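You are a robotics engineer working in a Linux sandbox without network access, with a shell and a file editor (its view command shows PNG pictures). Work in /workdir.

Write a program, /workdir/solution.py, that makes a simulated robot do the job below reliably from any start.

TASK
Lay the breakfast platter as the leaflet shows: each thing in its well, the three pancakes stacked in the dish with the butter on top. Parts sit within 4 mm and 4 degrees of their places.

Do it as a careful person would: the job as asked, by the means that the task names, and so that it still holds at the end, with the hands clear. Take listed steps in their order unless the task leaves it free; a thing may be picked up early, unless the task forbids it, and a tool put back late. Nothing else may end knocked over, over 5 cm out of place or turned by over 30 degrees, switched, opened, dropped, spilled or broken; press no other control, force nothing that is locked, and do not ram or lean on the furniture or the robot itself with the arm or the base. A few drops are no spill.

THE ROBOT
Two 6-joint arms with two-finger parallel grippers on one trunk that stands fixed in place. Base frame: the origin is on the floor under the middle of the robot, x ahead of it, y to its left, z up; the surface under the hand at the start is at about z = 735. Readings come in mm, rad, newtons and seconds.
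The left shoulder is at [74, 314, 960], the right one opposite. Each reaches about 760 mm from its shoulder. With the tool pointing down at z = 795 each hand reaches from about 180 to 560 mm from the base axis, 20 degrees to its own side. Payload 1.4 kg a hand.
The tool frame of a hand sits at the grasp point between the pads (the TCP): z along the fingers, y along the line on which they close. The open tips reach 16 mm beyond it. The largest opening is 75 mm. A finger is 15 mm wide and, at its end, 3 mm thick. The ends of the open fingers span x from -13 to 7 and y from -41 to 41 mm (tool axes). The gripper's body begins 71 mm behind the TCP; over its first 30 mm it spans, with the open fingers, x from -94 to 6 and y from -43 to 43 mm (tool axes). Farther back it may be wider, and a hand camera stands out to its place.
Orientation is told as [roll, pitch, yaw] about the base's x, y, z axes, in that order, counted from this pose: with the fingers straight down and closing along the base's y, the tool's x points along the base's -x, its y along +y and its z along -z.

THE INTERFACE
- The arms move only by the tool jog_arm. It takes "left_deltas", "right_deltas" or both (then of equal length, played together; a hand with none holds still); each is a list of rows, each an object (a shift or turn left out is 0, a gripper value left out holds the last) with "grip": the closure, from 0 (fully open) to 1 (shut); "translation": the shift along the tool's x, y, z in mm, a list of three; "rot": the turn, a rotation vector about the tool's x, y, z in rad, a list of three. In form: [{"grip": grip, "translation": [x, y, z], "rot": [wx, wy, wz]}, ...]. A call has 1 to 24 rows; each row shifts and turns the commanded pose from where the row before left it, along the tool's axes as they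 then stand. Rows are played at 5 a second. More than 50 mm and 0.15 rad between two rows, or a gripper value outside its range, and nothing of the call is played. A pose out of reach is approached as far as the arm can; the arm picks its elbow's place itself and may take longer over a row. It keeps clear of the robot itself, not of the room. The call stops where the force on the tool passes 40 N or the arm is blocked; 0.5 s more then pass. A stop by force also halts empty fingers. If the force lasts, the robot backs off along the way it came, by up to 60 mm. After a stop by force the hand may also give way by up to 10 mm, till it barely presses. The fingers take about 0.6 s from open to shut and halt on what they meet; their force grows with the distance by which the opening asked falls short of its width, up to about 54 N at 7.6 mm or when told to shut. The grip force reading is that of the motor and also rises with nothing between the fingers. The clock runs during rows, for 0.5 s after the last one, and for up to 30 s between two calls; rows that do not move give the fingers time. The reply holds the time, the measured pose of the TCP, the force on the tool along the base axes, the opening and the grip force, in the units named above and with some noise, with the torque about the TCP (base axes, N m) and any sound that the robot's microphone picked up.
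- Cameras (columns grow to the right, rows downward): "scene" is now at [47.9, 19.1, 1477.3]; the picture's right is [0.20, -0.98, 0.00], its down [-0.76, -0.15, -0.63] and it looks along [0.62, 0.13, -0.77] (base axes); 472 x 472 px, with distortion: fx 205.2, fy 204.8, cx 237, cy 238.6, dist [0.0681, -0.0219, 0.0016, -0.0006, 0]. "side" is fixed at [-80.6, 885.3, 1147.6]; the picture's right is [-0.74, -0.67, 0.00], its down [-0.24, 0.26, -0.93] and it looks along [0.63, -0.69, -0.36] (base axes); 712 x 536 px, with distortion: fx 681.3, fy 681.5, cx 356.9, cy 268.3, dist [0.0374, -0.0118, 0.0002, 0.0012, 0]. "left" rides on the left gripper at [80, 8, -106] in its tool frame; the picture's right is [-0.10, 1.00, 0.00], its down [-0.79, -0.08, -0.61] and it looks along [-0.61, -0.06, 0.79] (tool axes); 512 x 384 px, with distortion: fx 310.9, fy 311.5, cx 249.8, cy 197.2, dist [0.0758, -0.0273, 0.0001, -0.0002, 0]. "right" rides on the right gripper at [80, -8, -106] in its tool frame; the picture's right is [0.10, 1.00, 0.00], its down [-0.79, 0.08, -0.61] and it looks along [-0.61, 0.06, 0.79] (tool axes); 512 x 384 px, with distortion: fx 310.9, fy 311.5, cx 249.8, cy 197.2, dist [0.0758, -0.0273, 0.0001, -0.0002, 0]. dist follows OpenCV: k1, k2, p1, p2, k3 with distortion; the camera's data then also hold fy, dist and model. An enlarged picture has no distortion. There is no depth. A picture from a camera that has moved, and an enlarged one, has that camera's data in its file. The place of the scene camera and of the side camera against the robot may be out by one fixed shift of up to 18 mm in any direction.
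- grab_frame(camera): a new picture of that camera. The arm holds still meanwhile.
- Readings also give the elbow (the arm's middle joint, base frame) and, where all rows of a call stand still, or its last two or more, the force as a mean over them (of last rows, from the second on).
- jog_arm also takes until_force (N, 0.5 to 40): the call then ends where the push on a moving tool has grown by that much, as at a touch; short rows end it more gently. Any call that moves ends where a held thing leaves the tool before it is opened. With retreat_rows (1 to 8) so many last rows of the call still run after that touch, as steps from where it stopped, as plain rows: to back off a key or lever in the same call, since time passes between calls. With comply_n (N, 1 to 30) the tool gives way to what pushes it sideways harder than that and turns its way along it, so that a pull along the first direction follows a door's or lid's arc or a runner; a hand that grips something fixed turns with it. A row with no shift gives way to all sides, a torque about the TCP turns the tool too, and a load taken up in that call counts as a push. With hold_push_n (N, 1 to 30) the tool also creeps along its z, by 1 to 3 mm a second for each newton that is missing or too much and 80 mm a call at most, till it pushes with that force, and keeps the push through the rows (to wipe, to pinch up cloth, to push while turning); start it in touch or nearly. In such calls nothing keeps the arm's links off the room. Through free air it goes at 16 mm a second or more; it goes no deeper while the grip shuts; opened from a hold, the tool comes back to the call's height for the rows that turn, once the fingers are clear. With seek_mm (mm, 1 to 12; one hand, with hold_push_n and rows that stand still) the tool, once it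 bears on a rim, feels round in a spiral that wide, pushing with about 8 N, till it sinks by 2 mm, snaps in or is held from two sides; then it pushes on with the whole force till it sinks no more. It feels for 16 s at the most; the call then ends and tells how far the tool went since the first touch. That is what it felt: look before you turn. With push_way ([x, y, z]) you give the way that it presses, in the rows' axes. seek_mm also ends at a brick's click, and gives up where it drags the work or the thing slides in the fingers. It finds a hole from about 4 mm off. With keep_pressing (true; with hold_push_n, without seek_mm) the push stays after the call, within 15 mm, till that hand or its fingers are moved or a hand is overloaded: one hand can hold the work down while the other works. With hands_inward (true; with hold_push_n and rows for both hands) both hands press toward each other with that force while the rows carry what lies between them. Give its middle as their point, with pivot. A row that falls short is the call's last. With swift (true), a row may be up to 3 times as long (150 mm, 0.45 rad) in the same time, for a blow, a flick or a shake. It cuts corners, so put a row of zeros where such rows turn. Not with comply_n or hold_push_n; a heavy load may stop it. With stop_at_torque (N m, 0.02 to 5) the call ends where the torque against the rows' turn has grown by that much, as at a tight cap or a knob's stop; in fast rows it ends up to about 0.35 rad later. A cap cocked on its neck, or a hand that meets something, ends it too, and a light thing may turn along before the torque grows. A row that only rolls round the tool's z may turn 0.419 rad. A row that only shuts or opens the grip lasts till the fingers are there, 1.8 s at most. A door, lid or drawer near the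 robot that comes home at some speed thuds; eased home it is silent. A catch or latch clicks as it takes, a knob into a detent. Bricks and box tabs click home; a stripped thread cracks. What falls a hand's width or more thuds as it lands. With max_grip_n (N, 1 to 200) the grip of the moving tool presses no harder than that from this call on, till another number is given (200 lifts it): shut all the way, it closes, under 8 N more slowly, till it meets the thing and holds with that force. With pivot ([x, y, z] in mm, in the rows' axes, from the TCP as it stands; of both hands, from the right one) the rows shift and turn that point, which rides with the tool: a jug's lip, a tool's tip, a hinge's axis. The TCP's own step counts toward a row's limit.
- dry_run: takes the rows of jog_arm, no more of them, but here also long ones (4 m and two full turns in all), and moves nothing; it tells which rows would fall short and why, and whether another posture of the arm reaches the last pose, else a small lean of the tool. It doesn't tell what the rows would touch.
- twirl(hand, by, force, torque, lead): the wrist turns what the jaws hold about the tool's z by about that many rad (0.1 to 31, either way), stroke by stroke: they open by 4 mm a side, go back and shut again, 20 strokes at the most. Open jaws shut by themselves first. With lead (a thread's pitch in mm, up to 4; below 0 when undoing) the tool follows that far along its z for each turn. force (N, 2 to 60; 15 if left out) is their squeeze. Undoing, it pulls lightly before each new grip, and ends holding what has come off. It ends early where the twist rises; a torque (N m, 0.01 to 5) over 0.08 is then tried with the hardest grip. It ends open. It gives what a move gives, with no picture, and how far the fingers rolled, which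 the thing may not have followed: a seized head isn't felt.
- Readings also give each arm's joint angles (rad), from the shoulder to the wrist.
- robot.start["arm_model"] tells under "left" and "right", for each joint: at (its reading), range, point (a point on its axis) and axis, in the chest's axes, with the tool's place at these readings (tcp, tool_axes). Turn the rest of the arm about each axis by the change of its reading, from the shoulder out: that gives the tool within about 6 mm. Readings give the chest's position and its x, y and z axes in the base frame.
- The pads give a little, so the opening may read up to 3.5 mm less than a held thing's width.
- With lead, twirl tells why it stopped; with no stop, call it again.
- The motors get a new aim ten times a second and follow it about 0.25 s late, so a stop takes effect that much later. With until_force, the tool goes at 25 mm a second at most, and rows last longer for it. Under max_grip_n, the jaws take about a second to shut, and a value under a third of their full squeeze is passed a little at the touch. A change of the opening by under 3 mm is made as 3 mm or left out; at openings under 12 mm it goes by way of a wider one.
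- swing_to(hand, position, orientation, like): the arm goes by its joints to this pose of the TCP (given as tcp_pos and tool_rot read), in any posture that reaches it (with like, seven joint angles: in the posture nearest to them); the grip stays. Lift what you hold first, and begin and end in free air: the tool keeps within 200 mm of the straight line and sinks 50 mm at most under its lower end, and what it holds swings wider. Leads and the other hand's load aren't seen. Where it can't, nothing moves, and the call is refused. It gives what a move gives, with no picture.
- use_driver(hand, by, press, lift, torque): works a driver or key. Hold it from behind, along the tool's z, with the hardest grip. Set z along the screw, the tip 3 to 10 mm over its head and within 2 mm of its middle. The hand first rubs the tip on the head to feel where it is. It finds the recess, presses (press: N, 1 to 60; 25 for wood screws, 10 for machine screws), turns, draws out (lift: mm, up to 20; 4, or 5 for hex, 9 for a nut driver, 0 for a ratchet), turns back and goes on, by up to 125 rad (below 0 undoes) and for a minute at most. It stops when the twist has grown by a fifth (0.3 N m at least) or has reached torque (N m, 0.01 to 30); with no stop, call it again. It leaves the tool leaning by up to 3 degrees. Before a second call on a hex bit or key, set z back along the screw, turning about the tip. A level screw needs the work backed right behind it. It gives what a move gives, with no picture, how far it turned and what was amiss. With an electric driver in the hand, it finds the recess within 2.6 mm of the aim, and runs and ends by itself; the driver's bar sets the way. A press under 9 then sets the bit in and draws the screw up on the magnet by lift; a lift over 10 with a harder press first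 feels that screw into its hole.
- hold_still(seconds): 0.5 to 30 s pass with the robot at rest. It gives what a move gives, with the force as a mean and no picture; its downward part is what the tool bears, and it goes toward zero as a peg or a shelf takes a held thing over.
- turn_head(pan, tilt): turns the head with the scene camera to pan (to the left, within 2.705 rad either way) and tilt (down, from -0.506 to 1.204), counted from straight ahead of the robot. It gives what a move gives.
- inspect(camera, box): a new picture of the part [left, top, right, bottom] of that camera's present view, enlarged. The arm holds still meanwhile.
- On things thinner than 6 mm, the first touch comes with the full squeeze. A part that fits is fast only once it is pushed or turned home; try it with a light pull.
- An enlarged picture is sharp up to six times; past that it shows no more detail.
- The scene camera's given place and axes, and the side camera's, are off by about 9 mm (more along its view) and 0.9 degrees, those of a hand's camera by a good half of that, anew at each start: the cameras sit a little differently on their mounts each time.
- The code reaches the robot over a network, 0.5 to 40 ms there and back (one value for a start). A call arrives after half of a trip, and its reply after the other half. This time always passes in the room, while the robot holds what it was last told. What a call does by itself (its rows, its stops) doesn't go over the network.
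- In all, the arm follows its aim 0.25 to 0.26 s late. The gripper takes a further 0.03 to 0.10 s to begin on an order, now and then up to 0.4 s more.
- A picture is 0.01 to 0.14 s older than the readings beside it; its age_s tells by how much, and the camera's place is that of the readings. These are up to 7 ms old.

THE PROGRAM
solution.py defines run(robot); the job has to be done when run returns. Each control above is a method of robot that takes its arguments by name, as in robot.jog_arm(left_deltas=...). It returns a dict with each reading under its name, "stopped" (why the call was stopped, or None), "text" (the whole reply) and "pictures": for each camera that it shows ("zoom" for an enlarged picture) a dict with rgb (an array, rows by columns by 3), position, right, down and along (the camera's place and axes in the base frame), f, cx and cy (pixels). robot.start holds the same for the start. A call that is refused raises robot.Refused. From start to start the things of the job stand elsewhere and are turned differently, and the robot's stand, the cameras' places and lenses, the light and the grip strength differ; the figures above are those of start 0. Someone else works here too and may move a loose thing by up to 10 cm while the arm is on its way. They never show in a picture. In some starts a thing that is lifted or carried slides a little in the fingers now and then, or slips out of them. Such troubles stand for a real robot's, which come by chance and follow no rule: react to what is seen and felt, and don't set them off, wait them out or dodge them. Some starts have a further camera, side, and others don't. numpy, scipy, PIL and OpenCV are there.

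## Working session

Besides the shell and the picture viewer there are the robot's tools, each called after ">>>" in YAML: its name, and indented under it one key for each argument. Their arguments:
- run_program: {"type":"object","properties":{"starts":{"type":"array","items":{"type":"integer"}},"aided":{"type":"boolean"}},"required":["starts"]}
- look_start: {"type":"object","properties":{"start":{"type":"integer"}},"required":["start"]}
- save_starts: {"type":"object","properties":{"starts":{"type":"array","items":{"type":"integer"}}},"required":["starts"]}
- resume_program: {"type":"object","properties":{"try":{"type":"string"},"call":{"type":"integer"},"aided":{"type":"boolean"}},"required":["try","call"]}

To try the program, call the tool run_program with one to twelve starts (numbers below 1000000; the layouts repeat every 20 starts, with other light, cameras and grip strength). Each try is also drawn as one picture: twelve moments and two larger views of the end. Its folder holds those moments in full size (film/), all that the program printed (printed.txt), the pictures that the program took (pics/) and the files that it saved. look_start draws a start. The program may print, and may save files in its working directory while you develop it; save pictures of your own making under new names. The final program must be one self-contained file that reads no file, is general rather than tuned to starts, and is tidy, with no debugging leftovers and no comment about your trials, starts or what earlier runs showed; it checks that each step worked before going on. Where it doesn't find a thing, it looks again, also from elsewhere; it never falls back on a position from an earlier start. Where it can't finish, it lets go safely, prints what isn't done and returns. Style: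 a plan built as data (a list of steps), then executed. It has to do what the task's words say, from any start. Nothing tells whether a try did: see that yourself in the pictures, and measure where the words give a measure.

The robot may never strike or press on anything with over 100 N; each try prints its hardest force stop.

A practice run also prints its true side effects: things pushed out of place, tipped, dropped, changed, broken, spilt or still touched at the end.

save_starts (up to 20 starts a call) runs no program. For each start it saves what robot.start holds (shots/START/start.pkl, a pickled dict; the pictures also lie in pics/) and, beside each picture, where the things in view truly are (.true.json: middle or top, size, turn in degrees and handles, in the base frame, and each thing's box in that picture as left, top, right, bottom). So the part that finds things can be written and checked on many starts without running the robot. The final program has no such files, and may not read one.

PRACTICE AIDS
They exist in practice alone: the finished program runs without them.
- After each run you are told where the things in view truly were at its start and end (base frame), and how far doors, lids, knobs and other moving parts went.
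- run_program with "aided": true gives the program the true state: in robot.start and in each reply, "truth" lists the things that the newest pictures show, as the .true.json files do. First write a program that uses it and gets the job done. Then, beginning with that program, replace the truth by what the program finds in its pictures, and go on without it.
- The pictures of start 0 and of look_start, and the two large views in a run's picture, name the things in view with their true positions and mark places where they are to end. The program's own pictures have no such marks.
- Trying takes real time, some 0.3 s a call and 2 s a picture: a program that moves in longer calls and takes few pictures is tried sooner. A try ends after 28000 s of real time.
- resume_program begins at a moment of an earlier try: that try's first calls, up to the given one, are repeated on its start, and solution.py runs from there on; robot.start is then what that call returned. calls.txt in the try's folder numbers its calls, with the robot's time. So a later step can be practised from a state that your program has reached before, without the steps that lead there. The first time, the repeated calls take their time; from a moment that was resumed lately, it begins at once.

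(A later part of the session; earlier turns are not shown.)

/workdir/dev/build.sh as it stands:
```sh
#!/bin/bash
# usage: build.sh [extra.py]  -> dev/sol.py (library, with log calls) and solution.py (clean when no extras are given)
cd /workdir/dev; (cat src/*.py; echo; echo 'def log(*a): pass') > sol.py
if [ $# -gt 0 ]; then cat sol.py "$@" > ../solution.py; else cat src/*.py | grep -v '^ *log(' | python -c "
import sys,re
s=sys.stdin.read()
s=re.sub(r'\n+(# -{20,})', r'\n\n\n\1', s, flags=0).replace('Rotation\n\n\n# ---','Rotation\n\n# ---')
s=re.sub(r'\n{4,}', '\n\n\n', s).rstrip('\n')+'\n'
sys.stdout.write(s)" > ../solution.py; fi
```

>>> resume_program:
  try: "068_start218"
  call: 582
  aided: false

```text
start 218: the program ran to its end; ended at 1306 s after 25 calls; force stops 0; side effects: none; picture: runs/069_start218/film.png
truly, at the start (base frame, mm): breakfast platter middle [422.0, -23.0, 742.0], turned -89.0 degrees; blue pancake dish middle [531.0, 354.0, 756.0], turned -99.0 degrees; mini pancake middle [395.0, 380.0, 755.0], turned 89.0 degrees; mini pancake middle [302.0, 268.0, 755.0], turned -36.0 degrees; mini pancake middle [287.0, 435.0, 753.0], turned 163.0 degrees; butter cube middle [246.0, 198.0, 750.0], turned -159.0 degrees; white egg cup middle [395.0, 198.0, 762.0], turned 85.0 degrees; boiled egg middle [402.0, 124.0, 772.0], turned 71.0 degrees; blue coffee cup middle [525.0, -287.0, 772.0], turned 165.0 degrees; corked syrup cruet middle [518.0, -375.0, 788.0], turned -88.0 degrees; white jam pot middle [496.0, -485.0, 761.0], turned -39.0 degrees; jam pot lid middle [359.0, -454.0, 756.0], turned 37.0 degrees; rolled red napkin middle [330.0, -274.0, 759.0], turned -88.0 degrees; dessert fork middle [332.0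, -334.0, 751.0], turned -86.0 degrees; egg spoon middle [334.0, -390.0, 751.0], turned -90.0 degrees; green prep board middle [382.0, 306.0, 746.0], turned -90.0 degrees
truly, at the end (base frame, mm): breakfast platter middle [412.0, -35.0, 742.0], turned -90.0 degrees; blue pancake dish middle [372.0, -34.0, 758.0], turned -102.0 degrees; mini pancake middle [372.0, -31.0, 787.0], turned -147.0 degrees; mini pancake middle [372.0, -32.0, 763.0], turned 109.0 degrees; mini pancake middle [371.0, -28.0, 811.0], turned -84.0 degrees; butter cube middle [242.0, -37.0, 742.0], turned -88.0 degrees; white egg cup middle [475.0, -170.0, 764.0], turned 59.0 degrees; boiled egg middle [475.0, -170.0, 800.0], turned 115.0 degrees; blue coffee cup middle [351.0, -185.0, 774.0], turned -87.0 degrees; corked syrup cruet middle [486.0, -76.0, 790.0], turned 95.0 degrees; white jam pot middle [485.0, 6.0, 765.0], turned 32.0 degrees; jam pot lid middle [485.0, 7.0, 792.0], turned 61.0 degrees; rolled red napkin middle [391.0, 110.0, 762.0], turned -90.0 degrees; dessert fork middle [332.0, -334.0, 751.0], turned -86.0 degrees; egg spoon middle [383.0, -125.0, 753.0], turned -90.0 degrees; green prep board middle [395.0, -360.0, 739.0], turned -88.0 degrees
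Giving up: the platter is not to be seen
Not in its place: dish, pancake, pancake, pancake, butter, egg cup, cruet, pot, egg, lid, cup, napkin, spoon, fork
```

```bash
cd /workdir/dev; bash build.sh; cd ..; diff solution.py dev/clean068.py | wc -l; awk 'length>130' solution.py; python -c "import solution"; grep -n "dev\b\|log(" solution.py | head; cp solution.py dev/clean070.py; for s in 214 215 216 217 219 228; do stat -c '%n %y' runs/068_start$s/solution.py runs/068_start$s/film.png; done; ls -ld --time-style=full-iso runs/06[5-9]* | cut -c30-
```

```text
32
311:        self.tone = np.log(cv2.GaussianBlur(self.rgb.astype(np.float32), (0, 0), .7) + 10) @ TONE_AXES
runs/068_start214/solution.py 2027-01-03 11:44:30.804657087 +0000
runs/068_start214/film.png 1970-01-01 00:00:00.000000000 +0000
runs/068_start215/solution.py 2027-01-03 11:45:02.733081264 +0000
runs/068_start215/film.png 1970-01-01 00:00:00.000000000 +0000
runs/068_start216/solution.py 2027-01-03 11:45:01.860495199 +0000
runs/068_start216/film.png 1970-01-01 00:00:00.000000000 +0000
runs/068_start217/solution.py 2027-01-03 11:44:34.165489710 +0000
runs/068_start217/film.png 1970-01-01 00:00:00.000000000 +0000
runs/068_start219/solution.py 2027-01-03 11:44:30.998325595 +0000
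runs/068_start219/film.png 1970-01-01 00:00:00.000000000 +0000
runs/068_start228/solution.py 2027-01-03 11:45:02.059490622 +0000
runs/068_start228/film.png 1970-01-01 00:00:00.000000000 +0000
 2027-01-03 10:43:48.410507819 +0000 runs/065_start200
 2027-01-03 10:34:02.654483113 +0000 runs/065_start201
 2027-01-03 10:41:28.354501912 +0000 runs/065_start202
 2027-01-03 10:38:53.386495375 +0000 runs/065_start203
 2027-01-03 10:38:42.326494909 +0000 runs/065_start204
 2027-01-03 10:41:09.090501099 +0000 runs/065_start205
 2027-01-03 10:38:16.490493819 +0000 runs/065_start206
 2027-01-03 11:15:59.678589277 +0000 runs/066_start207
 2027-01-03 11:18:12.286594870 +0000 runs/066_start208
 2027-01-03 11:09:24.014572588 +0000 runs/066_start209
 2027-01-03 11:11:40.378578340 +0000 runs/066_start210
 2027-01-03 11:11:20.446577499 +0000 runs/066_start211
 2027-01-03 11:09:35.702573081 +0000 runs/066_start212
 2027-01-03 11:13:57.586584127 +0000 runs/066_start213
 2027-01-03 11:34:38.730636476 +0000 runs/067_start183
 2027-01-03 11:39:52.030649691 +0000 runs/067_start185
 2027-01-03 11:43:01.718657692 +0000 runs/067_start188
 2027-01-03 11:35:30.148873400 +0000 runs/067_start192
 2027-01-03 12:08:36.222722414 +0000 runs/068_start214
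 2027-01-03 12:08:43.018722701 +0000 runs/068_start215
 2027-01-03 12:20:26.230752361 +0000 runs/068_start216
 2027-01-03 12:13:03.354733682 +0000 runs/068_start217
 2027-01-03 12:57:21.342845791 +0000 runs/068_start218
 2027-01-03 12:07:35.454719851 +0000 runs/068_start219
 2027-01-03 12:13:00.370733556 +0000 runs/068_start228
 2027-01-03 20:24:01.655976184 +0000 runs/069_start218
```

```bash
cd /workdir; cp dev/clean068.py solution.py; cmp solution.py runs/068_start228/solution.py && echo restored
```

```text
restored
```

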